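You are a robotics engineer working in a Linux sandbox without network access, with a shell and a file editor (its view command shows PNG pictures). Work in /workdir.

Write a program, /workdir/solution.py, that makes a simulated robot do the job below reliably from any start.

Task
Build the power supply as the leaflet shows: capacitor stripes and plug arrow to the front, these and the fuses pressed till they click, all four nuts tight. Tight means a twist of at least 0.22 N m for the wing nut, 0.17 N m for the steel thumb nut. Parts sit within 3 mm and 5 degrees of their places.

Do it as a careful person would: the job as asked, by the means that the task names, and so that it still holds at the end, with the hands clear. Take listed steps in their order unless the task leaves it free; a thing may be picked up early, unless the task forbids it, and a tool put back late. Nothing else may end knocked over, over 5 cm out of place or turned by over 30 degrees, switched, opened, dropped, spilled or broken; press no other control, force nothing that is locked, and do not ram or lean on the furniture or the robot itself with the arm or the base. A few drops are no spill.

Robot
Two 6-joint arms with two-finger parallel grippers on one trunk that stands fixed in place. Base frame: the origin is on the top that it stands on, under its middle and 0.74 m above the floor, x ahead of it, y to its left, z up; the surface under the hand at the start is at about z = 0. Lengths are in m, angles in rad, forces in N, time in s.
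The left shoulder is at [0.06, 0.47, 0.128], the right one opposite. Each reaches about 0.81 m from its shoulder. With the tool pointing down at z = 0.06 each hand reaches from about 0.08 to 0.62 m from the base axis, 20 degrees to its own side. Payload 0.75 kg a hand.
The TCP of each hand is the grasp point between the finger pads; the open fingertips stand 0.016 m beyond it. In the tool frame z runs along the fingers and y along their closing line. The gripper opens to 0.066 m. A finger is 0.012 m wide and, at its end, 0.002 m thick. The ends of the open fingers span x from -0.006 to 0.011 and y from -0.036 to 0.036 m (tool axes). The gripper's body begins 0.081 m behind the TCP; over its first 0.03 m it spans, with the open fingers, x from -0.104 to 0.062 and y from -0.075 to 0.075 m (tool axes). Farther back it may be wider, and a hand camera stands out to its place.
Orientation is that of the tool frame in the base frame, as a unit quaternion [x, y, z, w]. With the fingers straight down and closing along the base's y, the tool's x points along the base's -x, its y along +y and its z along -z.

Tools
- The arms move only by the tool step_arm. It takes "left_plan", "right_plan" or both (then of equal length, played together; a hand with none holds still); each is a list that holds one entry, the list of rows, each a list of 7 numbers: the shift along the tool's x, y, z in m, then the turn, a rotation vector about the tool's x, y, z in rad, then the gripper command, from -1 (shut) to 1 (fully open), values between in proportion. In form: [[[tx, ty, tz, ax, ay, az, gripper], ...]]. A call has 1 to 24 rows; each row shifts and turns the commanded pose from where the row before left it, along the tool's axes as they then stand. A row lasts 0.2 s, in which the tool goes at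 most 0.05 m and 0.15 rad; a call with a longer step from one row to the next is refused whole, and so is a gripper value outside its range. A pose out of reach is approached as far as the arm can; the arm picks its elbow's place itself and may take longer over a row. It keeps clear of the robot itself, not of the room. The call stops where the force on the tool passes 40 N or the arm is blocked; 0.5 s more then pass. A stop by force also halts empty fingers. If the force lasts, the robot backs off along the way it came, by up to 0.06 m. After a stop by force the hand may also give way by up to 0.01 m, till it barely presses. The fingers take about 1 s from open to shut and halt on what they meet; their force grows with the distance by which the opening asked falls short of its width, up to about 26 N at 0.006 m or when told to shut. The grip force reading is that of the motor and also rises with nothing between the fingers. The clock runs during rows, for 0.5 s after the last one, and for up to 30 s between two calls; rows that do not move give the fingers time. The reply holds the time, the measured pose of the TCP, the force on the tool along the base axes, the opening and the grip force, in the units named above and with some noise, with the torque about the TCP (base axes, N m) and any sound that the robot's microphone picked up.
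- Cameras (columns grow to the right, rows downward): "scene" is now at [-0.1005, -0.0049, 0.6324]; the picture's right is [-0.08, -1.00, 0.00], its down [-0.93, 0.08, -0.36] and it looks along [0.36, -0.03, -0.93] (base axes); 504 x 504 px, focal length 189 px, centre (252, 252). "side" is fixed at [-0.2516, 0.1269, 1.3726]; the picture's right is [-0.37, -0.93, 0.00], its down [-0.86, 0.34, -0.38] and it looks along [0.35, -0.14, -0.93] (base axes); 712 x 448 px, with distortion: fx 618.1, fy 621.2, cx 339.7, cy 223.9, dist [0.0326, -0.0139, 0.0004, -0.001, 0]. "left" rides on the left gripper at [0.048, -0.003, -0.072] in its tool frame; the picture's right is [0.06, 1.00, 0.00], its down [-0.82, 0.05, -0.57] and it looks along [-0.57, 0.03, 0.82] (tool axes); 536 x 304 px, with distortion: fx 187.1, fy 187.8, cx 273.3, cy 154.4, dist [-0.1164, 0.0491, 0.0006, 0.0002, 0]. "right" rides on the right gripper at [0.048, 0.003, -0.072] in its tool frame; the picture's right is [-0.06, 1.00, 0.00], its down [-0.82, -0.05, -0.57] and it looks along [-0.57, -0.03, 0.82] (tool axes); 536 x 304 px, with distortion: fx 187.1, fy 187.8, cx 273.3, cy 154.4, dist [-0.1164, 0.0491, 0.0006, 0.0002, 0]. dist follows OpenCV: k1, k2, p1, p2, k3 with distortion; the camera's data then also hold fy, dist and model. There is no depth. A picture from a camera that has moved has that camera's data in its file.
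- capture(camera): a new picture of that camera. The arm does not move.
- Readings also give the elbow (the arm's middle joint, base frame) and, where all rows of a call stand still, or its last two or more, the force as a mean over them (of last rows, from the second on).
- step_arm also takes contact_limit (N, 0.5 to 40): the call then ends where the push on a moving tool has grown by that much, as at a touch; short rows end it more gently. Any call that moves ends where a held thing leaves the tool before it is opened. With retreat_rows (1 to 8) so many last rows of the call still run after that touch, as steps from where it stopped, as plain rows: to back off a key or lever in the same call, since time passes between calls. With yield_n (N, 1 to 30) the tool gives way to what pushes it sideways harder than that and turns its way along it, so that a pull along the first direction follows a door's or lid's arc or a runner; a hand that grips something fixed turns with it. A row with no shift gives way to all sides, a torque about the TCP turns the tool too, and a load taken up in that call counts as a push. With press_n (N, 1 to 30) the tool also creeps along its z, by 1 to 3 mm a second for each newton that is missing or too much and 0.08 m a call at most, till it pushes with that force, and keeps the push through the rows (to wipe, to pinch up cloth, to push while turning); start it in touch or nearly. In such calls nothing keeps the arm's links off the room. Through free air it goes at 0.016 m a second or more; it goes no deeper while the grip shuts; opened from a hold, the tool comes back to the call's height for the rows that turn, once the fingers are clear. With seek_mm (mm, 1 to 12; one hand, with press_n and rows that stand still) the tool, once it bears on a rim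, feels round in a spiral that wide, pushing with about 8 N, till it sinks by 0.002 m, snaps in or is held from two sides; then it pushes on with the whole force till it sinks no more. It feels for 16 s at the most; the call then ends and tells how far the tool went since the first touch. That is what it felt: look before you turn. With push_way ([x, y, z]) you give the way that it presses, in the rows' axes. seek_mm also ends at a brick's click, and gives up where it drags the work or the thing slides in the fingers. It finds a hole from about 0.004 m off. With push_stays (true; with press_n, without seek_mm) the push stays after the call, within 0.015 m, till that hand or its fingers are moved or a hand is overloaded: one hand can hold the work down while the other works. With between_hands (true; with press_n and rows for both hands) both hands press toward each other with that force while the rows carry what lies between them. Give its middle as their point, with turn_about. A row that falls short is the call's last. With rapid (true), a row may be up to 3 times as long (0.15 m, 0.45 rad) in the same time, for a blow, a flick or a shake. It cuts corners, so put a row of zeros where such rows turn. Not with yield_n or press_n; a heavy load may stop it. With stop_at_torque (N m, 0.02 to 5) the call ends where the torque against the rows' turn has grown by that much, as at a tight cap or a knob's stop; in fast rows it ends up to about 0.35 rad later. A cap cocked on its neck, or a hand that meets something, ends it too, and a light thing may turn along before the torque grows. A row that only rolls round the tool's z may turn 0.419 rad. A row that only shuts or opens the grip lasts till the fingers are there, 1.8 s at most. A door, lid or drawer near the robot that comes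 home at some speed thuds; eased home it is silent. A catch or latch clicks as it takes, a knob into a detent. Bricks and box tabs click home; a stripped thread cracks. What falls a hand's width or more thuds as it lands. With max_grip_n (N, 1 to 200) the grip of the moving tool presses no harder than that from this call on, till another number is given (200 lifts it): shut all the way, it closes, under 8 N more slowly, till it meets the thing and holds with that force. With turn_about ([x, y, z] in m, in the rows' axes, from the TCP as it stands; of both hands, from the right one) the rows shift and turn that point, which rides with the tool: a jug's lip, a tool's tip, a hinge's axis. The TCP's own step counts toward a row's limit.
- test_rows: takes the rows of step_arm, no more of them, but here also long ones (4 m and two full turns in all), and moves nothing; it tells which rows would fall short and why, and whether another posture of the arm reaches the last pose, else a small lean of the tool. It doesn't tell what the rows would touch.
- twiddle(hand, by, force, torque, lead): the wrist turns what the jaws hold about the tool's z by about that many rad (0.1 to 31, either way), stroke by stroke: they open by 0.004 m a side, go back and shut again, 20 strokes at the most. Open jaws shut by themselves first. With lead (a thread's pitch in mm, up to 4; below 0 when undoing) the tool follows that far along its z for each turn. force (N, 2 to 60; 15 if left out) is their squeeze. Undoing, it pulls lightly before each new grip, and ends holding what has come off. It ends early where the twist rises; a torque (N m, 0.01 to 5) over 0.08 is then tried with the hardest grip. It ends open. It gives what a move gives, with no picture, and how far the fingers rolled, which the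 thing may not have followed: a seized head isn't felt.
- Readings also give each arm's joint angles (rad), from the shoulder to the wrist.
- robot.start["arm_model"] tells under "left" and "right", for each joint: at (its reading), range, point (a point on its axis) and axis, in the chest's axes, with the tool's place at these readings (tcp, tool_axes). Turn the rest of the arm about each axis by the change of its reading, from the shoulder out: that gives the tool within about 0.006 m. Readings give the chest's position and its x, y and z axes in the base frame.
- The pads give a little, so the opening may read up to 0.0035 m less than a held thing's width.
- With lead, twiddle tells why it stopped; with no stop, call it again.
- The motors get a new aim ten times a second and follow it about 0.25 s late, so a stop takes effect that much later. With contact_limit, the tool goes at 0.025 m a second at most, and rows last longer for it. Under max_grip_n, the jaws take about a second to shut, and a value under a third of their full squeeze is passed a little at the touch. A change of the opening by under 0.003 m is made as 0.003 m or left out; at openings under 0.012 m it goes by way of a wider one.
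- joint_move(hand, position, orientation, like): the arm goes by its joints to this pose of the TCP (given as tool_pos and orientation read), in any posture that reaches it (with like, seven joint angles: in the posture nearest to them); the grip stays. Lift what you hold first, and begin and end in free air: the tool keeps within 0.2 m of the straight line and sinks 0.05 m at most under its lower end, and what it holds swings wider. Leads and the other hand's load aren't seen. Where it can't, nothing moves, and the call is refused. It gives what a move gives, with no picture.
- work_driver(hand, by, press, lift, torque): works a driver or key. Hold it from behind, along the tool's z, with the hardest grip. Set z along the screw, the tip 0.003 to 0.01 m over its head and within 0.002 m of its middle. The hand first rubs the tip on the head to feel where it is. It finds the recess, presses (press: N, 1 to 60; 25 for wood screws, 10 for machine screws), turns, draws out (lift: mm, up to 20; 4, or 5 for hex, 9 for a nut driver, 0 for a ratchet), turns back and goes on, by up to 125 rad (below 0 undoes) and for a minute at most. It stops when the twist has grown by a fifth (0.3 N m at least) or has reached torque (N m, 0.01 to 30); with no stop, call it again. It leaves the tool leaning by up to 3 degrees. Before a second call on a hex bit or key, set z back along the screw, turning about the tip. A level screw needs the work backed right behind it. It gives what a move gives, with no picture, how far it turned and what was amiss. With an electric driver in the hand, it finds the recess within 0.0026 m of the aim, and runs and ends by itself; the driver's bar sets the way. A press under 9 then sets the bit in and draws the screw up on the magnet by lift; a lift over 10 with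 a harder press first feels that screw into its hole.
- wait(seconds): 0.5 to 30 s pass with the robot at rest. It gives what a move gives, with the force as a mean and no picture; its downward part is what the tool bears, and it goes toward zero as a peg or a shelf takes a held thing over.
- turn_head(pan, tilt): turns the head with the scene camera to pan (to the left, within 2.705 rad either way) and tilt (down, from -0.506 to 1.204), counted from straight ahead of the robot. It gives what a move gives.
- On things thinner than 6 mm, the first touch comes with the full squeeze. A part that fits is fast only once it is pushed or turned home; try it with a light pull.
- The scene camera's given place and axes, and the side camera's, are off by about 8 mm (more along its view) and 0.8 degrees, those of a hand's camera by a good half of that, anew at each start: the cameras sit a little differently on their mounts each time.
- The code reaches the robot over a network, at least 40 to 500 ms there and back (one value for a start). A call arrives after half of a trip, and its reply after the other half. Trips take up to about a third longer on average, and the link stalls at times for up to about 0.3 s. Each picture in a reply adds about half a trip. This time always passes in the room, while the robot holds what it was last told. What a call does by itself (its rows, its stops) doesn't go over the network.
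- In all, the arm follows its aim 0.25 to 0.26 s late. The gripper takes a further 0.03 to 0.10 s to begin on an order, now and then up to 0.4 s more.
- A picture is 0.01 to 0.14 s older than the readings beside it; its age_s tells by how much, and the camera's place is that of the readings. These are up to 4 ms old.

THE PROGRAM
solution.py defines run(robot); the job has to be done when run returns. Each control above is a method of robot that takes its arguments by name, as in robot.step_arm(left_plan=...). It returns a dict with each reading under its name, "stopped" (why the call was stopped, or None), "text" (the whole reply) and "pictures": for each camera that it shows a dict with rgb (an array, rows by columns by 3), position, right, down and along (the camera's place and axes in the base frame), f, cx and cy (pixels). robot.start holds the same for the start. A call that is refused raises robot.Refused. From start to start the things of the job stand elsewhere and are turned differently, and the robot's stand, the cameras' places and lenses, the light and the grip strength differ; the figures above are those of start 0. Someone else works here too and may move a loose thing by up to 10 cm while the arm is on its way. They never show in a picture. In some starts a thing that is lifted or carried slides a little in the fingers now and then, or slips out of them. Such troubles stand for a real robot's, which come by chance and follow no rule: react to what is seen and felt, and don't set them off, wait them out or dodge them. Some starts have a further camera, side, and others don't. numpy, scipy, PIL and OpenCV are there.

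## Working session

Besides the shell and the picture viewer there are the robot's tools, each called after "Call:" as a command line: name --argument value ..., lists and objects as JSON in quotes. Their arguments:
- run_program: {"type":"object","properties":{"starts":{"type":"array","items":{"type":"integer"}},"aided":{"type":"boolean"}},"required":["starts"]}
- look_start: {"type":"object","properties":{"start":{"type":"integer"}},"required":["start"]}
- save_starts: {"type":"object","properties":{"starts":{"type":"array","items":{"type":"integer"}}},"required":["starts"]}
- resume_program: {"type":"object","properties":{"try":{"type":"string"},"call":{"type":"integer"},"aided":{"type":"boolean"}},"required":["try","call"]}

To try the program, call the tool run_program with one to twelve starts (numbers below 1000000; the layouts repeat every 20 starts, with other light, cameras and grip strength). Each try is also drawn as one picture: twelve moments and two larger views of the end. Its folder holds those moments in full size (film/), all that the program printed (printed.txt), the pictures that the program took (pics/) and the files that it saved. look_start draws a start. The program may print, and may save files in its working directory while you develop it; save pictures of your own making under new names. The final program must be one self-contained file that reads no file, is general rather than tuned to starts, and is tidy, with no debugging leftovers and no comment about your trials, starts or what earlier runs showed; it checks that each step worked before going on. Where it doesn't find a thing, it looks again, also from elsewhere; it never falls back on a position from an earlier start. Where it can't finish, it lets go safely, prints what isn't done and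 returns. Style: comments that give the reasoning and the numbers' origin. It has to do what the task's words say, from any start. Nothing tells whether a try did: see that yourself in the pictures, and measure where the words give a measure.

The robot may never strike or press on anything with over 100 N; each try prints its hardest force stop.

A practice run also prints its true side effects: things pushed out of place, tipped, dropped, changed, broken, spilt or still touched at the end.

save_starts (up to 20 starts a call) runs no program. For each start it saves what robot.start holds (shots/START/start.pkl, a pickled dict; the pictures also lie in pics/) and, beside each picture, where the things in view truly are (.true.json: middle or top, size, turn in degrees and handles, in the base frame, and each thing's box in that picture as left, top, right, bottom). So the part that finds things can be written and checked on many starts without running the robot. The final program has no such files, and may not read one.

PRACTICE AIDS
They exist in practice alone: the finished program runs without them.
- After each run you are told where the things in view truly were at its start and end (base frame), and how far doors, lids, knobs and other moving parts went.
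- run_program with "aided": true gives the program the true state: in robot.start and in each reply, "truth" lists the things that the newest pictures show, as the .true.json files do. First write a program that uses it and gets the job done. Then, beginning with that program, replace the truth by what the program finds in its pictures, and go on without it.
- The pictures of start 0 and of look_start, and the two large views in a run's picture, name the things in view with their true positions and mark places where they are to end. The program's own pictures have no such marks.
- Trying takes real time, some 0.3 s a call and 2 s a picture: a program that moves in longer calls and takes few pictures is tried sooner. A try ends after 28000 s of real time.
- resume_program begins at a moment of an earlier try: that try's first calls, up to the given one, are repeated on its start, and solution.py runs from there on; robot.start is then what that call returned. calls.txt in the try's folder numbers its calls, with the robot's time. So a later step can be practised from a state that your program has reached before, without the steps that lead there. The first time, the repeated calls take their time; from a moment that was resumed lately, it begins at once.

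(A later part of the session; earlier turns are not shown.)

```bash
cd /workdir && cat src/a_base.py src/b_shape.py src/c_kinds.py
```

```text
"""Builds the power supply in the leaflet's order.

The arms' readings are off by some mm and degrees, while the holes leave about half a mm of play.
So the hands' cameras measure everything: a model of each part's edges is fitted to the pictures,
and one filter learns from these fits both where the parts are and what the arms' errors are. What
error is left is taken care of by touch: short steps down, and a fresh try where a part stalls.

Every step is checked: a grip by the fingers' opening and a picture, a fit by the depth reached,
a push fit by its click, and a nut by the twist that the wrist bears.
"""
import cv2
import numpy as np
from scipy.spatial.transform import Rotation

# ---------------------------------------------------------------------------------------------
# Poses. Lengths are in mm throughout; only the calls to the robot are in m.
# ---------------------------------------------------------------------------------------------
X, Y, Z = np.eye(3)
DOWN = np.diag([-1.0, 1.0, -1.0])  # fingers straight down, closing along the base's y


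class Failed(Exception):
    """A step that could not be brought to its end."""


def turn(vector):
    return cv2.Rodrigues(np.asarray(vector, float))[0]


def turn_of(matrix):
    return Rotation.from_matrix(matrix).as_rotvec()


def pose(place=(0, 0, 0), axes=np.eye(3)):
    result = np.eye(4)
    result[:3, :3], result[:3, 3] = axes, place
    return result


def inverse(frame):
    return pose(-frame[:3, 3] @ frame[:3, :3], frame[:3, :3].T)


def carry(frame, points):
    """Points given in a frame, in the frame's parent."""
    return np.asarray(points, float) @ frame[:3, :3].T + frame[:3, 3]


def nudged(frame, step):
    """The frame shifted and turned by six numbers along its own axes."""
    return frame @ pose(step[:3], turn(step[3:]))


def raised(frame, height):
    return pose(height * Z) @ frame


def spun(frame, angle):
    return frame @ pose(axes=turn(Z * angle))


def heading(frame):
    return np.arctan2(frame[1, 0], frame[0, 0])


def wrapped(angle, period=2 * np.pi):
    return (angle + period / 2) % period - period / 2


def length(vectors):
    return np.linalg.norm(vectors, axis=-1)


def unit(vectors):
    return vectors / (length(vectors)[..., None] + 1e-12)


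def dot(a, b):
    return (a * b).sum(-1)


# ---------------------------------------------------------------------------------------------
# What the parts look like.
# ---------------------------------------------------------------------------------------------
# A cue weighs log red, green and blue, so that it does not depend on the exposure. It falls
# from the inner side of an edge to the outer one.
LIGHT = np.array([0.34, 0.33, 0.33])
WARM = np.array([1.0, 0.0, -1.0])  # anything against the blue tray
RED = np.array([1.0, -1.0, 0.0])
GREEN = np.array([-0.3, 1.0, -0.7])
YELLOW = np.array([-0.2, 1.0, -0.8])
ANY, FAR, NEAR = 0, -1, 1  # an edge counts always, or only on the side away from / toward the camera


class Shape:
    """A kind of thing in its own frame (z up): edges to measure it by, solids that hide and block."""

    def __init__(self):
        self.edges = np.zeros((0, 15))  # point, tangent, outward, cue, rod radius, side, curve number
        self.solids = np.zeros((0, 7))  # middle, half sizes, 1 for an upright cylinder / 0 for a box
        self.curves = 0

    def _curve(self, points, tangent, outward, cue, radius, side):
        rows = np.zeros((len(points), 15))
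        rows[:, :3], rows[:, 3:6], rows[:, 6:9] = points, tangent, outward
        rows[:, 9:] = *cue, radius, side, self.curves
        self.edges = np.vstack([self.edges, rows])
        self.curves += 1

    def line(self, a, b, outward, cue, side=ANY, radius=0.0):
        span = np.subtract(b, a, dtype=float)
        points = np.linspace(a, b, int(3 + length(span) / 4))
        self._curve(points, unit(span), outward, cue, radius, side)

    def rod(self, a, b, radius, cue):
        """The two outlines of a cylinder, which move round it with the view."""
        self.line(a, b, 0, cue, radius=radius)
        self.line(b, a, 0, cue, radius=radius)

    def ring(self, middle, radius, cue, side=ANY):
        angle = np.linspace(0, 2 * np.pi, int(14 + 1.5 * radius), endpoint=False)
        outward = np.c_[np.cos(angle), np.sin(angle), 0 * angle]
        self._curve(middle + radius * outward, np.cross(Z, outward), outward, cue, 0, side)

    def frame(self, middle, half_x, half_y, cue, side=ANY, corner=1.5):
        """A level rectangle, without so many mm at each corner."""
        for out, along, reach, half in ((X, Y, half_x, half_y), (Y, X, half_y, half_x)):
            for sign in (1, -1):
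                centre, run = middle + sign * reach * out, (half - corner) * along
                self.line(centre - run, centre + run, sign * out, cue, side)

    def box(self, x, y, half_x, half_y, low, high, is_round=0):
        row = x, y, (low + high) / 2, half_x, half_y, (high - low) / 2, is_round
        self.solids = np.vstack([self.solids, row])

    def drum(self, x, y, radius, low, high):
        self.box(x, y, radius, radius, low, high, 1)

    def seen_from(self, eye):
        """The edge points, their outward directions and which of them count from this eye."""
        point, tangent, outward = self.edges[:, :3], self.edges[:, 3:6], self.edges[:, 6:9]
        radius, side = self.edges[:, 12:13], self.edges[:, 13]
        across = np.cross(tangent, eye - point)
        outward = np.where(radius > 0, unit(across), outward)
        grazing = np.sqrt(np.maximum(1 - (radius / (length(across)[:, None] + 1e-9)) ** 2, 0.1))
        point = point + outward * radius / grazing
        return point, outward, side * dot(eye - point, outward) >= 0


class Kind(Shape):
    """A shape with what is needed to find it and to take it.

    count    how many the leaflet lists
    rests    heights of its origin over the tray's floor: on its holder, if it has one, and off it
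    radius   of a circle round it, seen from above
    period   the turn about z after which it looks the same (0 if it is round)
    width    what the fingers span; they close along its y
    tips     the height in its frame down to which the fingertips go
    face     the height of the face that it is searched by
    marks    (cue, region, other region, contrast): the cue is that much higher in the first region
    """

    def __init__(self, name, count, rests, radius, period, width, tips, face, marks):
        super().__init__()
        self.name, self.count, self.rests, self.radius, self.period = name, count, rests, radius, period
        self.width, self.tips, self.face, self.marks = width, tips, face, marks

    @property
    def top(self):
        return (self.solids[:, 2] + self.solids[:, 5]).max()


def band(inner, outer):
    return lambda x, y: (np.hypot(x, y) >= inner) & (np.hypot(x, y) <= outer)


def patch(half_x, half_y, *middles):
    return lambda x, y: np.any([(abs(x - a) <= half_x) & (abs(y - b) <= half_y) for a, b in middles], 0)


# All dimensions below are the kit's own, measured by fitting these edges to close pictures. The
# contrasts are typical ones; a search accepts about half of them.
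FLOOR = 5.0  # the tray's floor over the table
BOLTS = [(-37, 72), (37, 72)]  # on the chassis, whose origin is the middle of its plate's top
BOLT_TOP = 40.7
BOARD_PLACE = np.array([0.0, -39.0, 14.0])
CORNERS = [(-53, 53), (53, -53), (53, 53), (-53, -53)]  # the board's holes; the first two get the nuts
STUD_TOPS = [24.0, 24.0, 20.5, 20.5]
BOARD_TOP = 1.8  # on the board, whose origin is the middle of its underside
FUSE_CLIPS = [(-27, 22), (-27, -22)]
CAPACITOR_RINGS = [(30, 22), (30, -22)]
PLUG_SOCKET = (-48, -14)


def chassis_kind():
    sides, middle = patch(60, 6, (0, 126), (0, -126)), patch(60, 8, (0, 98), (0, -98))
    kind = Kind("chassis", 1, [9], 140, np.pi, 0, 0, 0, [
        (WARM, middle, sides, 0.7),
        (WARM, patch(6, 90, (64, 0)), patch(5, 90, (90, 0)), 0.7),
        (LIGHT, patch(60, 100, (0, 0)), sides, 0.5)])
    kind.line((76.6, -88, 0), (76.6, 88, 0), X, WARM, FAR)
    kind.line((-76.6, -105, 0), (-76.6, 105, 0), -X, LIGHT, FAR)
    kind.line((-76.5, -105, 20.4), (-76.5, 105, 20.4), -X, LIGHT, NEAR)  # the front panel's top
    for sign in (1, -1):
        kind.line((-55, sign * 111.6, 0), (55, sign * 111.6, 0), sign * Y, WARM, FAR)
        kind.line((-55, sign * 112, 0), (55, sign * 112, 0), sign * Y, LIGHT, NEAR)
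    posts = [(x, y, BOLT_TOP, 2.75) for x, y in BOLTS]
    posts += [(x, y + BOARD_PLACE[1], top, 2.35) for (x, y), top in zip(CORNERS, STUD_TOPS)]
    for x, y, top, radius in posts:
        kind.rod((x, y, 2), (x, y, top - 4), radius, -LIGHT)
        kind.drum(x, y, radius, 0, top)
    kind.box(0, 0, 76.6, 111.6, -9, 0)
    kind.box(-78, 0, 1.5, 112, -9, 20.4)
    kind.box(-94, -25, 15, 65, -9, 10)  # the display and the controls
    return kind


def board_kind():
    kind = Kind("board", 1, [10, 0], 87, 2 * np.pi, 48, 13, BOARD_TOP, [
        (GREEN, patch(4, 45, (55, 0), (-55, 0)), patch(2, 45, (66, 0), (-66, 0)), 0.5),
        (GREEN, patch(45, 4, (0, 55), (0, -55)), patch(45, 2, (0, 66), (0, -66)), 0.5),
        (LIGHT, patch(18, 36, (-38, 0)), patch(18, 36, (30, 0)), 0.4)])
    kind.frame(1.9 * Z, 60.8, 60.8, GREEN, FAR, 4)
    kind.frame(1.0 * Z, 60.8, 60.8, GREEN, NEAR, 4)
    for x, y in CORNERS:
        kind.ring(np.array([x, y, 1.6]), 3.1, -GREEN)
    socket = np.array([*PLUG_SOCKET, 8.8])
    kind.frame(socket, 8.8, 14.8, LIGHT)
    kind.frame(socket, 6.4, 12.4, -LIGHT)
    kind.box(*PLUG_SOCKET, 8.8, 14.8, 0, 8.8)
    for x, y in CAPACITOR_RINGS:
        kind.ring(np.array([x, y, 6.3]), 15.2, -GREEN, FAR)
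        kind.drum(x, y, 15.2, 0, 6.3)
    for x, y in FUSE_CLIPS:
        for end in (y - 12.5, y + 12.5):
            kind.box(x, end, 6.5, 3, 0, 9.6)
            for sign in (1, -1):
                kind.line((x + sign * 6.5, end - 2, 9.6), (x + sign * 6.5, end + 2, 9.6), sign * X, -GREEN, FAR)
    kind.box(0, 0, 60.8, 60.8, 1, BOARD_TOP)
    kind.box(0, 0, 7, 24, 0, 32)  # the heat sink, by which it is carried
    return kind


def washer_kind(name, radius, cue, contrast):
    outside = band(radius + 2, radius + 6)
    kind = Kind(name, 2, [9, 0], radius, 0, 2 * radius, -4, 3, [
        (cue, band(radius - 6, radius - 2), outside, contrast),
        (cue, band(6, 11), outside, contrast)])
    kind.ring(2.9 * Z, radius, cue, FAR)
    kind.ring(2.0 * Z, radius, cue, NEAR)
    kind.ring(2.9 * Z, 3.5, -cue, NEAR)
    kind.drum(0, 0, radius - 0.5, 0, 2.9)
    return kind


def transformer_kind():
    kind = Kind("transformer", 2, [0], 29, 0, 58, 7, 27, [
        (RED, band(16, 24), band(5, 11), 0.7),
        (RED, band(16, 24), band(36, 42), 1.0)])
    kind.ring(27.1 * Z, 3.66, -LIGHT)
    kind.ring(27.1 * Z, 12.9, -WARM)
    kind.ring(25.7 * Z, 27.6, WARM, FAR)
    kind.ring(20.1 * Z, 29.1, RED, NEAR)  # copper over the yellow band
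    kind.drum(0, 0, 29, 0, 20)
    kind.drum(0, 0, 25, 0, 25.7)
    return kind


def wing_nut_kind():
    """Its wings lie along its x. It is taken by the hub: fingers that slide off the wings' ends undo it."""
    tray = patch(8, 3, (0, 12), (0, -12))
    kind = Kind("wing nut", 2, [0], 17, np.pi, 13.6, 3, 9, [
        (LIGHT, band(3.8, 6), band(0, 2.2), 1.0),
        (WARM, band(3.8, 6), tray, 0.6),
        (WARM, patch(4, 1.5, (12, 0), (-12, 0)), tray, 0.35)])
    kind.ring(8.9 * Z, 3.03, -LIGHT)
    kind.ring(8.9 * Z, 6.8, WARM, FAR)
    for end in (1, -1):
        for sign in (1, -1):
            kind.line((end * 8, sign * 1.45, 10.5), (end * 11, sign * 1.45, 15.5), sign * Y, WARM)
            kind.line((end * 12, sign * 1.45, 16.7), (end * 15, sign * 1.45, 16.7), sign * Y, WARM)
        kind.box(end * 14.3, 0, 2.7, 1.45, 9, 16.7)
        kind.box(end * 9, 0, 2.7, 1.45, 3, 10)
    kind.drum(0, 0, 6.8, 0, 8.9)
    return kind


def spacer_kind():
    kind = Kind("spacer", 4, [0], 6.5, 0, 13, 2.5, 14, [
        (LIGHT, band(3.5, 5.7), band(0, 2), 1.0),
        (LIGHT, band(3.5, 5.7), band(8, 11), 0.6)])
    kind.ring(14 * Z, 2.8, -LIGHT)
    kind.ring(14 * Z, 6.55, WARM, FAR)
    kind.ring(0.2 * Z, 6.55, WARM, NEAR)
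    kind.drum(0, 0, 6.5, 0, 14)
    return kind


def thumb_nut_kind():
    kind = Kind("thumb nut", 2, [0], 12, 0, 24, 3, 14, [
        (LIGHT, band(4, 10), band(0, 1.8), 1.0),
        (WARM, band(8, 10.5), band(14, 18), 0.6)])
    kind.ring(14 * Z, 2.52, -LIGHT)
    kind.ring(14 * Z, 11.6, WARM)
    kind.drum(0, 0, 11.6, 0, 14)
    return kind


def fuse_kind():
    glass, beside = patch(8, 2, (0, 0)), patch(7, 1.5, (0, 6), (0, -6))
    kind = Kind("fuse", 2, [11, 3], 16, np.pi, 6, -4.5, 1, [
        (LIGHT, glass, beside, 0.45),
        (WARM, glass, beside, 0.5),
        (GREEN, glass, beside, 0.16),  # unlike its pink cradle
        (LIGHT, patch(2, 2, (13, 0), (-13, 0)), patch(2, 2, (20, 0), (-20, 0)), 0.5)])
    kind.rod((-15, 0, 0), (15, 0, 0), 2.8, LIGHT)
    for sign in (1, -1):
        kind.line((sign * 15.9, -1.2, 2.8), (sign * 15.9, 1.2, 2.8), sign * X, LIGHT)
    kind.box(0, 0, 15.9, 2, -3, 2)
    return kind


def capacitor_kind():
    """Its stripe is on its -x side, so it is the right way round when it lies along the board's axes."""
    kind = Kind("capacitor", 2, [0], 12.5, 2 * np.pi, 25, 24, 40, [
        (LIGHT, band(0, 8.5), band(10.5, 12.2), 0.7),
        (WARM, band(0, 8.5), band(10.5, 12.2), 0.6),
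        (LIGHT, patch(1, 2.5, (-11, 0)), band(10.5, 12.2), 0.6)])
    kind.ring(40 * Z, 9.65, LIGHT)
    kind.ring(39.5 * Z, 12.3, -LIGHT, FAR)
    kind.rod((0, 0, 9), (0, 0, 37), 12.3, -LIGHT)
    for sign in (1, -1):
        kind.line((-11.2, sign * 5.45, 9), (-11.2, sign * 5.45, 35), sign * Y, WARM)
    kind.drum(0, 0, 12.3, 0, 39.5)
    return kind


def plug_kind():
    """Its arrow points along its -x."""
    body = patch(4, 2, (0, 8.5), (0, -8.5))
    kind = Kind("plug", 1, [0], 13.5, 2 * np.pi, 24, 10, 22, [
        (RED, body, band(19, 23), 1.0),
        (RED, body, patch(2, 1.5, (1, 0)), 0.6),
        (RED, patch(1, 1, (-3, 3.2), (-3, -3.2)), patch(1, 1, (2.7, 3), (2.7, -3)), 0.45)])
    kind.frame(22 * Z, 5.7, 11.75, RED, FAR)
    kind.frame(0.4 * Z, 5.7, 11.75, RED, NEAR)
    arrow = np.array([[-4.5, 0, 22], [3.85, -5, 22], [3.85, 5, 22]])
    for a, b in zip(arrow, np.roll(arrow, -1, 0)):
        kind.line(a + 0.15 * (b - a), b - 0.15 * (b - a), unit(np.cross(b - a, Z)), -RED)
    kind.box(0, 0, 5.7, 11.75, 0, 22)
    return kind


CHASSIS, BOARD, TRANSFORMER = chassis_kind(), board_kind(), transformer_kind()
PAD, DISC = washer_kind("pad", 26, RED, 1.2), washer_kind("clamp disc", 23, YELLOW, 0.9)
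WING_NUT, THUMB_NUT, SPACER = wing_nut_kind(), thumb_nut_kind(), spacer_kind()
FUSE, CAPACITOR, PLUG = fuse_kind(), capacitor_kind(), plug_kind()
# The most telling kinds are searched first, and their places are then ruled out for the others.
LOOSE_KINDS = [BOARD, TRANSFORMER, PAD, DISC, PLUG, THUMB_NUT, CAPACITOR, WING_NUT, SPACER, FUSE]

# A finger as its hand's camera sees it, in the tool's frame with y counted from its inner face.
FINGER_OUTLINE = np.array([[-34, 9, -66], [-19.7, 5.3, -30.7], [-1.8, 0.4, 17.1], [6.6, 1.5, 18.2],
                           [14.3, 17.8, -18], [20.5, 25, -36], [22, 90, -36], [-34, 90, -66]])
TIP = 16.0  # the fingertips stand so far beyond the TCP
```

```bash
cd /workdir && cat src/d_view.py src/e_arm.py
```

```text
# ---------------------------------------------------------------------------------------------
# Pictures.
# ---------------------------------------------------------------------------------------------
class View:
    """One picture with its lens; a hand's picture also keeps the arm's state."""

    def __init__(self, picture, arm=None):
        self.rgb = picture["rgb"].astype(np.float32)
        self.focal = np.array([picture["f"], picture.get("fy", picture["f"])])
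        self.centre = np.array([picture["cx"], picture["cy"]]) - 0.5  # pixel middles are whole numbers
        self.bend = picture.get("dist", np.zeros(5))
        axes = np.array([picture["right"], picture["down"], picture["along"]]).T
        self.told = pose(1000 * np.asarray(picture["position"]), turn(turn_of(axes)))
        self.arm, self.fingers = arm, None
        if arm:
            self.joints, self.opening = arm.joints, arm.opening

    def locate(self):
        """Takes the joints from the camera's told place, which is newer than the last readings."""
        self.joints = self.arm.solve(self.told @ inverse(self.arm.told_mount), self.joints, true=False)
        self.fingers = None

    def pixels(self, points):
        """Where points of the camera's frame lie in the picture (OpenCV's lens model)."""
        k1, k2, p1, p2, k3 = self.bend
        depth = np.maximum(points[..., 2], 1.0)
        x, y = points[..., 0] / depth, points[..., 1] / depth
        r = x * x + y * y
        gain = 1 + r * (k1 + r * (k2 + r * k3))
        bent = [x * gain + 2 * p1 * x * y + p2 * (r + 2 * x * x), y * gain + p1 * (r + 2 * y * y) + 2 * p2 * x * y]
        return np.stack(bent, -1) * self.focal + self.centre

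    def colours(self, pixels):
        grid = np.clip(pixels, -9, 9999).astype(np.float32)
        return np.maximum(cv2.remap(self.rgb, grid, None, cv2.INTER_CUBIC, borderMode=cv2.BORDER_REPLICATE), 0)

    def blackness(self, pixels):
        """1 in and beside wide black patches, which mostly are the robot's own arms, and else 0."""
        wide = cv2.erode((self.rgb.max(2) < 55).astype(np.uint8), np.ones((5, 5)))
        return cv2.remap(cv2.dilate(wide, np.ones((13, 13))), pixels.astype(np.float32), None, cv2.INTER_NEAREST)

    @staticmethod
    def _cell(points):
        """A cell of a 900 x 600 raster without lens bend, in which the fingers' edges are straight."""
        return np.round(points[..., :2] / np.maximum(points[..., 2:], 1.0) * 200 + (450, 300)).astype(np.int32)

    def shows(self, points, pixels):
        """Which points of the camera's frame are inside the picture and clear of the fingers."""
        size = np.array(self.rgb.shape[1::-1])
        clear = (points[..., 2] > 15) & (pixels > 3).all(-1) & (pixels < size - 4).all(-1)
        if self.arm:
            if self.fingers is None:
                self.fingers = np.zeros((600, 900), np.uint8)
                for sign in (1, -1):
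                    outline = (FINGER_OUTLINE + Y * self.opening / 2) * (1, sign, 1)
                    corners = [self._cell(carry(inverse(self.arm.mount()), outline))]
                    cv2.fillPoly(self.fingers, corners, 1)
                    cv2.polylines(self.fingers, corners, True, 1, 5)  # the blur reaches 2 px farther
            cell = np.clip(self._cell(points), 0, (899, 599))
            clear &= self.fingers[cell[..., 1], cell[..., 0]] == 0
        return clear

    def edge_offsets(self, pixels, normals, cues, reach):
        """Per point, how far along its normal the edge with its cue lies, and whether there is one."""
        steps = np.arange(-reach - 2.5, reach + 2.51, 0.5)
        strip = self.colours(pixels[:, None] + normals[:, None] * steps[:, None])
        cue = dot(np.log(strip + 12), cues[:, None])  # 12 grey levels keep the grain of black in bounds
        fall = cue[:, 3:-7] - cue[:, 7:-3]
        sharp = length(strip[:, 4:-6] - strip[:, 6:-4])
        merit = np.maximum(fall, 0) * np.sqrt(sharp) * np.exp(-0.5 * (steps[5:-5] / reach) ** 2)
        best, each = merit.argmax(1), np.arange(len(pixels))
        # To a fraction of a pixel: the centroid of the slope of the colour that changes there.
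        near = strip[each[:, None], best[:, None] + np.arange(1, 10)]
        slope = dot(near[:, :-2] - near[:, 2:], unit(near[:, 2] - near[:, 6])[:, None])
        weight = np.maximum(slope - 0.4 * slope.max(1, keepdims=True), 0) + 1e-9
        offset = steps[best + 5] + weight @ np.arange(-1.5, 1.6, 0.5) / weight.sum(1)
        return offset, (fall[each, best] > 0.09) & (slope.max(1) > 7)

    def edge_strengths(self, pixels, normals):
        """Per point, from -1 to 1, how much more the colour changes along its normal than across it.

        This needs no cue, so it also serves where the background is unknown and metal mirrors it.
        """
        ways = np.stack([normals, normals[:, ::-1] * (1, -1)], 1)
        ahead, behind = (np.log(self.colours(pixels[:, None] + sign * 0.9 * ways) + 12) for sign in (1, -1))
        along, across = length(ahead - behind).T
        return (along - across) / (along + across + 0.4)

# ---------------------------------------------------------------------------------------------
# The arms.
# ---------------------------------------------------------------------------------------------
MOVING = [0, 1, 3, 4, 5, 6]  # the third of the seven readings is not a joint
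# What makes the true hand differ from the read one, with its likely size: the zeros of the six
# joints, the shift and turn of the camera on its mount, and the shift and tilt of the arm's foot.
ERROR_SPREAD = np.array([0.015, 0.008, 0.006, 0.04, 0.04, 0.04, 4, 4, 6, 0.006, 0.006, 0.006,
                         8, 4, 3, 0.006, 0.006, 0.0001])
STIFFNESS = np.array([290, 290, 240, 100, 100, 30.0])  # N m / rad, from force readings against lag
SCATTER = np.array([1.3, 1.9, 2.6, 1.9, 3.4, 2.0]) / 1000  # rad, of where each joint stops after like moves


class Arm:
    """Moves the true tool, given what is known of the errors, in spite of the joints' friction."""

    def __init__(self, robot, hand):
        self.robot, self.hand = robot, hand
        start, model = robot.start, robot.start["arm_model"][hand]
        chest = pose(1000 * np.array(start["chest position"]), turn(turn_of(np.transpose(start["chest axes"]))))
        self.zero, self.limits = np.array(model["at"])[MOVING], np.array(model["range"])[MOVING]
        self.points = carry(chest, 1000 * np.array(model["point"])[MOVING])
        self.axes = unit(np.array(model["axis"])[MOVING]) @ chest[:3, :3].T
        self.end = chest @ pose(1000 * np.array(model["tcp"]), turn(turn_of(np.transpose(model["tool_axes"]))))
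        self.clockwise = np.sign(self.axes[5] @ self.end[:3, 2])  # the way of the last joint that tightens a nut
        self.errors = np.zeros(18)
        self.slot = None  # where its errors lie in the world's covariance
        self.joints = self.zero.copy()
        self.aim = None  # the commanded joints; the robot doesn't tell them
        self.friction = np.ones(6)  # relative to the typical one
        self.sense = np.zeros(6)  # the way each joint was last driven
        self.lag_doubt = np.diag(np.repeat([0, 0.25 ** 2], 6))  # covariance of commanded pose and friction
        self.push = 0.0  # N, with which the tool is to bear down; below 0 for a load
        self.grip = 1.0
        self.first_rows = []  # to be played ahead of the next move
        self.clicks = 0  # heard so far
        self.mounts = []
        self.read(start)
        self.lose_aim()

    # Kinematics

    def chain(self, joints):
        """The tool's pose, the joints' axes and points on them, without errors."""
        axes, points, frame = np.zeros((6, 3)), np.zeros((6, 3)), np.eye(4)
        for i, (axis, point) in enumerate(zip(self.axes, self.points)):
            axes[i], points[i] = frame[:3, :3] @ axis, carry(frame, point)
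            spin = turn(axis * (joints[i] - self.zero[i]))
            frame = frame @ pose(point - spin @ point, spin)
        return frame @ self.end, axes, points

    def foot(self):
        tilt, shoulder = turn(self.errors[15:]), self.points[1]
        return pose(shoulder - tilt @ shoulder + self.errors[12:15], tilt)

    def tool(self, joints=None):
        """The true pose of the tool at these readings of the joints, or at the present ones."""
        return self.foot() @ self.chain((self.joints if joints is None else joints) + self.errors[:6])[0]

    def mount(self):
        """The true pose of the camera in the tool's frame."""
        told = self.told_mount
        return pose(told[:3, 3] + self.errors[6:9], turn(self.errors[9:12]) @ told[:3, :3])

    def jacobian(self, joints, point):
        """The shift of a point that rides on the tool, and the tool's turn, per turn of each joint."""
        _, axes, points = self.chain(joints + self.errors[:6])
        axes = axes @ self.foot()[:3, :3].T
        return np.vstack([np.cross(axes, point - carry(self.foot(), points)).T, axes.T])

    def error_jacobian(self, joints, point):
        """The same for a point that rides on the camera, per change of each of the 18 errors."""
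        tool, none = self.tool(joints), np.zeros((3, 3))
        axes, eye = tool[:3, :3], carry(tool, self.mount()[:3, 3])
        return np.hstack([self.jacobian(joints, point), np.block([
            [axes, np.cross(axes.T, point - eye).T, np.eye(3), np.cross(np.eye(3), point - self.points[1]).T],
            [none, axes, none, np.eye(3)]])])

    def solve(self, target, joints, true=True):
        """The joint readings, near the given ones, that bring the true (or the read) tool to a pose."""
        offsets = self.errors[:6] if true else 0
        target = inverse(self.foot()) @ target if true else target
        joints = joints + offsets
        for _ in range(40):
            frame, axes, points = self.chain(joints)
            miss = np.r_[target[:3, 3] - frame[:3, 3], turn_of(target[:3, :3] @ frame[:3, :3].T)]
            step = np.linalg.solve(np.vstack([np.cross(axes, frame[:3, 3] - points).T, axes.T]), miss)
            joints = joints + step / max(1, abs(step).max() / 0.4)
            if abs(step).max() < 1e-4:
                return joints - offsets
        raise Failed(f"out of the {self.hand} arm's reach")

    def posture(self, target):
        """The joints for a pose, with the wrist's roll wound into its range."""
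        joints = self.solve(target, self.joints)
        joints[5] = wrapped(joints[5])
        if (joints < self.limits[:, 0] + 0.06).any() or (joints > self.limits[:, 1] - 0.06).any():
            raise Failed(f"out of the {self.hand} arm's reach")
        return joints

    # Readings

    def read(self, reply):
        def get(name):
            return np.array(reply[f"{self.hand}_{name}"], float)

        self.reply = self.listen(reply)
        self.told = pose(1000 * get("tool_pos"), Rotation.from_quat(get("orientation")).as_matrix())
        # The angles are rounded to 1 mrad, half a mm at the tool; the tool's pose refines them.
        coarse = get("joint angles")[MOVING]
        frame, axes, points = self.chain(coarse)
        weight = np.repeat([1 / 0.05, 1 / 0.0008], 3)
        slope = np.vstack([np.cross(axes, frame[:3, 3] - points).T, axes.T]) * weight[:, None]
        miss = np.r_[self.told[:3, 3] - frame[:3, 3], turn_of(self.told[:3, :3] @ frame[:3, :3].T)] * weight
        self.joints = coarse + np.linalg.solve(slope.T @ slope + np.eye(6) / 0.0004 ** 2, slope.T @ miss)
        self.force = get("mean force" if f"{self.hand}_mean force" in reply else "contact_force")
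        self.torque = get("torque")
        self.opening = 1000 * float(get("grip_width"))

    def listen(self, reply):
        self.clicks += any(sound in str(reply.get("heard")) for sound in ("snap", "click"))
        return reply

    def wound(self):
        """How far the wrist is rolled from the middle of its range, the way that tightens a nut."""
        return self.clockwise * self.joints[5]

    def look(self):
        view = View(self.listen(self.robot.capture(camera=self.hand))["pictures"][self.hand], self)
        # The camera's told place on the hand: readings are rounded, so all pictures so far are averaged.
        self.mounts.append(inverse(self.told) @ view.told)
        if len(self.mounts) <= SURVEY_VIEWS:
            mean = np.mean(self.mounts, 0)
            self.told_mount = pose(mean[:3, 3], turn(turn_of(mean[:3, :3])))
        return view

    # Motion

    def lag(self, joints):
        """How far each joint's command leads it (rad): for the sag, and for the friction against either way.

        Both were fitted to readings in free air. The shoulder's grow with the weight's lever, for
        which the reaches of elbow and wrist stand.
        """
        frame, axes, points = self.chain(joints)
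        lever = (points[2] + points[4] - 2 * points[1]) @ np.cross(axes[1], Z) / 1000
        sag = np.array([0, 3.3 - 28.6 * lever, -4, 0, 0, 0])
        sag -= self.push * np.cross(axes, frame[:3, 3] - points)[:, 2] / STIFFNESS
        return sag / 1000, np.array([2.5, 5.2 + 13.7 * lever, 6.3, 1.8, 3.9, 2.6]) / 1000

    def command(self, joints, sense):
        sag, friction = self.lag(joints)
        return joints + sag + friction * self.friction * sense

    def send(self, aims, rest=0, **options):
        """Plays commanded joints, one per row, then so many still rows. Tells whether all were played."""
        rows, last = [], self.chain(self.aim)[0]
        for aim in aims:
            frame = self.chain(aim)[0]
            step = inverse(last) @ frame
            shift, spin = step[:3, 3], turn_of(step[:3, :3])
            parts = int(max(length(shift) / 49, length(spin) / 0.149)) + 1  # a row's limits
            for part in range(parts):
                rows.append([*(shift / parts / 1000) @ turn(spin * part / parts), *spin / parts, self.grip])
            last, self.aim = frame, aim.copy()
        return self.play(rows + [[0, 0, 0, 0, 0, 0, self.grip]] * rest, **options)

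    def play(self, rows, **options):
        rows, self.first_rows = self.first_rows + rows, []
        for first in range(0, len(rows), 24):
            plan = [[float(number) for number in row] for row in rows[first:first + 24]]
            self.read(self.robot.step_arm(**{f"{self.hand}_plan": [plan]}, **options))
            if self.reply["stopped"] or "out of reach" in self.reply["text"]:
                self.lose_aim()
                return False
        return True

    def lose_aim(self):
        """After a stop the robot commands about the pose that it is in."""
        self.sense = np.zeros(6)
        self.aim = self.command(self.joints, self.sense)
        slope = self.jacobian(self.joints, np.zeros(3)) * (0.002, 0.01, 0.006, 0.003, 0.005, 0.005)
        self.lag_doubt[:6, :6] += slope @ slope.T

    def follow(self, path, rest=0, free=True, **options):
        """Drives the joints along a path. Each command leads by the friction against the way ahead."""
        path = np.array([self.joints, *path])
        senses, sense = [], self.sense
        for i in range(1, len(path)):
            ahead = path[min(i + 1, len(path) - 1)] - path[max(i - 2, 0)]
            sense = np.where(abs(ahead) > 0.0012, np.sign(ahead), 0.5 * sense)
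            senses.append(sense)
        aims = [self.command(joints, sense) for joints, sense in zip(path[1:], senses)]
        if abs(senses[0] - self.sense)[1:3].max() > 0.6:
            # The big joints' slack is taken up first, or the wrist would swing out before they start.
            aims.insert(0, self.command(path[0], 0.8 * senses[0]))
        self.sense = sense
        done = self.send(aims, rest, **options)
        if done and free:
            self.learn(path)
        return done

    def learn(self, path):
        """Corrects aim and friction by where the joints came to rest (a Kalman filter).

        Rows are steps from the last commanded pose, so an error in that pose stays one rigid shift and turn.
        """
        twist = self.jacobian(self.joints, np.zeros(3))
        drift = twist * (0.0002 + 0.001 * min(abs(path[-1] - path[0])[:5].max(), 1))
        self.lag_doubt[:6, :6] += drift @ drift.T
        friction = self.lag(self.joints)[1]
        slid = ((self.joints - path[0]) * self.sense > 0.004) & (abs(self.sense) == 1)
        miss = self.aim - self.command(self.joints, self.sense)
        slope = np.hstack([np.linalg.inv(twist), np.diag(friction * self.sense)])
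        expected = slope @ self.lag_doubt @ slope.T + np.diag((SCATTER + ~slid * friction) ** 2)
        gain = self.lag_doubt @ slope.T @ np.linalg.inv(expected)
        self.lag_doubt -= gain @ expected @ gain.T
        self.aim -= slope[:, :6] @ gain[:6] @ miss
        self.friction = np.clip(self.friction + gain[6:] @ miss, 0.4, 2)

    def path(self, targets, step):
        """Joints along straight lines through true tool poses, so many mm apart."""
        path = [self.joints]
        for target in targets:
            first, last = path[-1], self.posture(target)
            start = self.tool(first)[:3, 3]
            count = int(max(length(target[:3, 3] - start) / step, length(last - first) / 0.135)) + 1
            for share in np.arange(1, count) / count:
                guess = first + share * (last - first)
                between = pose(start + share * (target[:3, 3] - start), self.tool(guess)[:3, :3])
                path.append(self.solve(between, guess))
            path.append(last)
        return path[1:]

    def move(self, *targets, step=35, **options):
        return self.follow(self.path(targets, step), **options)

    def roll(self, angle, pace=0.4, rest=0, **options):
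        """Turns the last joint alone, above 0 clockwise from above. Tells whether it went all the way."""
        count = int(abs(angle) / pace) + 1
        self.aim[5] += self.clockwise * angle
        return self.play([[0, 0, 0, 0, 0, step, self.grip] for step in [angle / count] * count + [0] * rest], **options)

    def relax(self, rest=0):
        """Takes the lead out of the command, so that the tool bears on nothing and gives way to all sides."""
        self.push, self.sense = 0.0, np.zeros(6)
        return self.send([self.command(self.joints, self.sense)], rest)

    def set_opening(self, opening, wait=True):
        """Takes effect with the next move, which may wait for the fingers."""
        self.grip = float(np.clip(opening / 33 - 1, -1, 1))
        self.first_rows = [[0, 0, 0, 0, 0, 0, self.grip]] * wait
```

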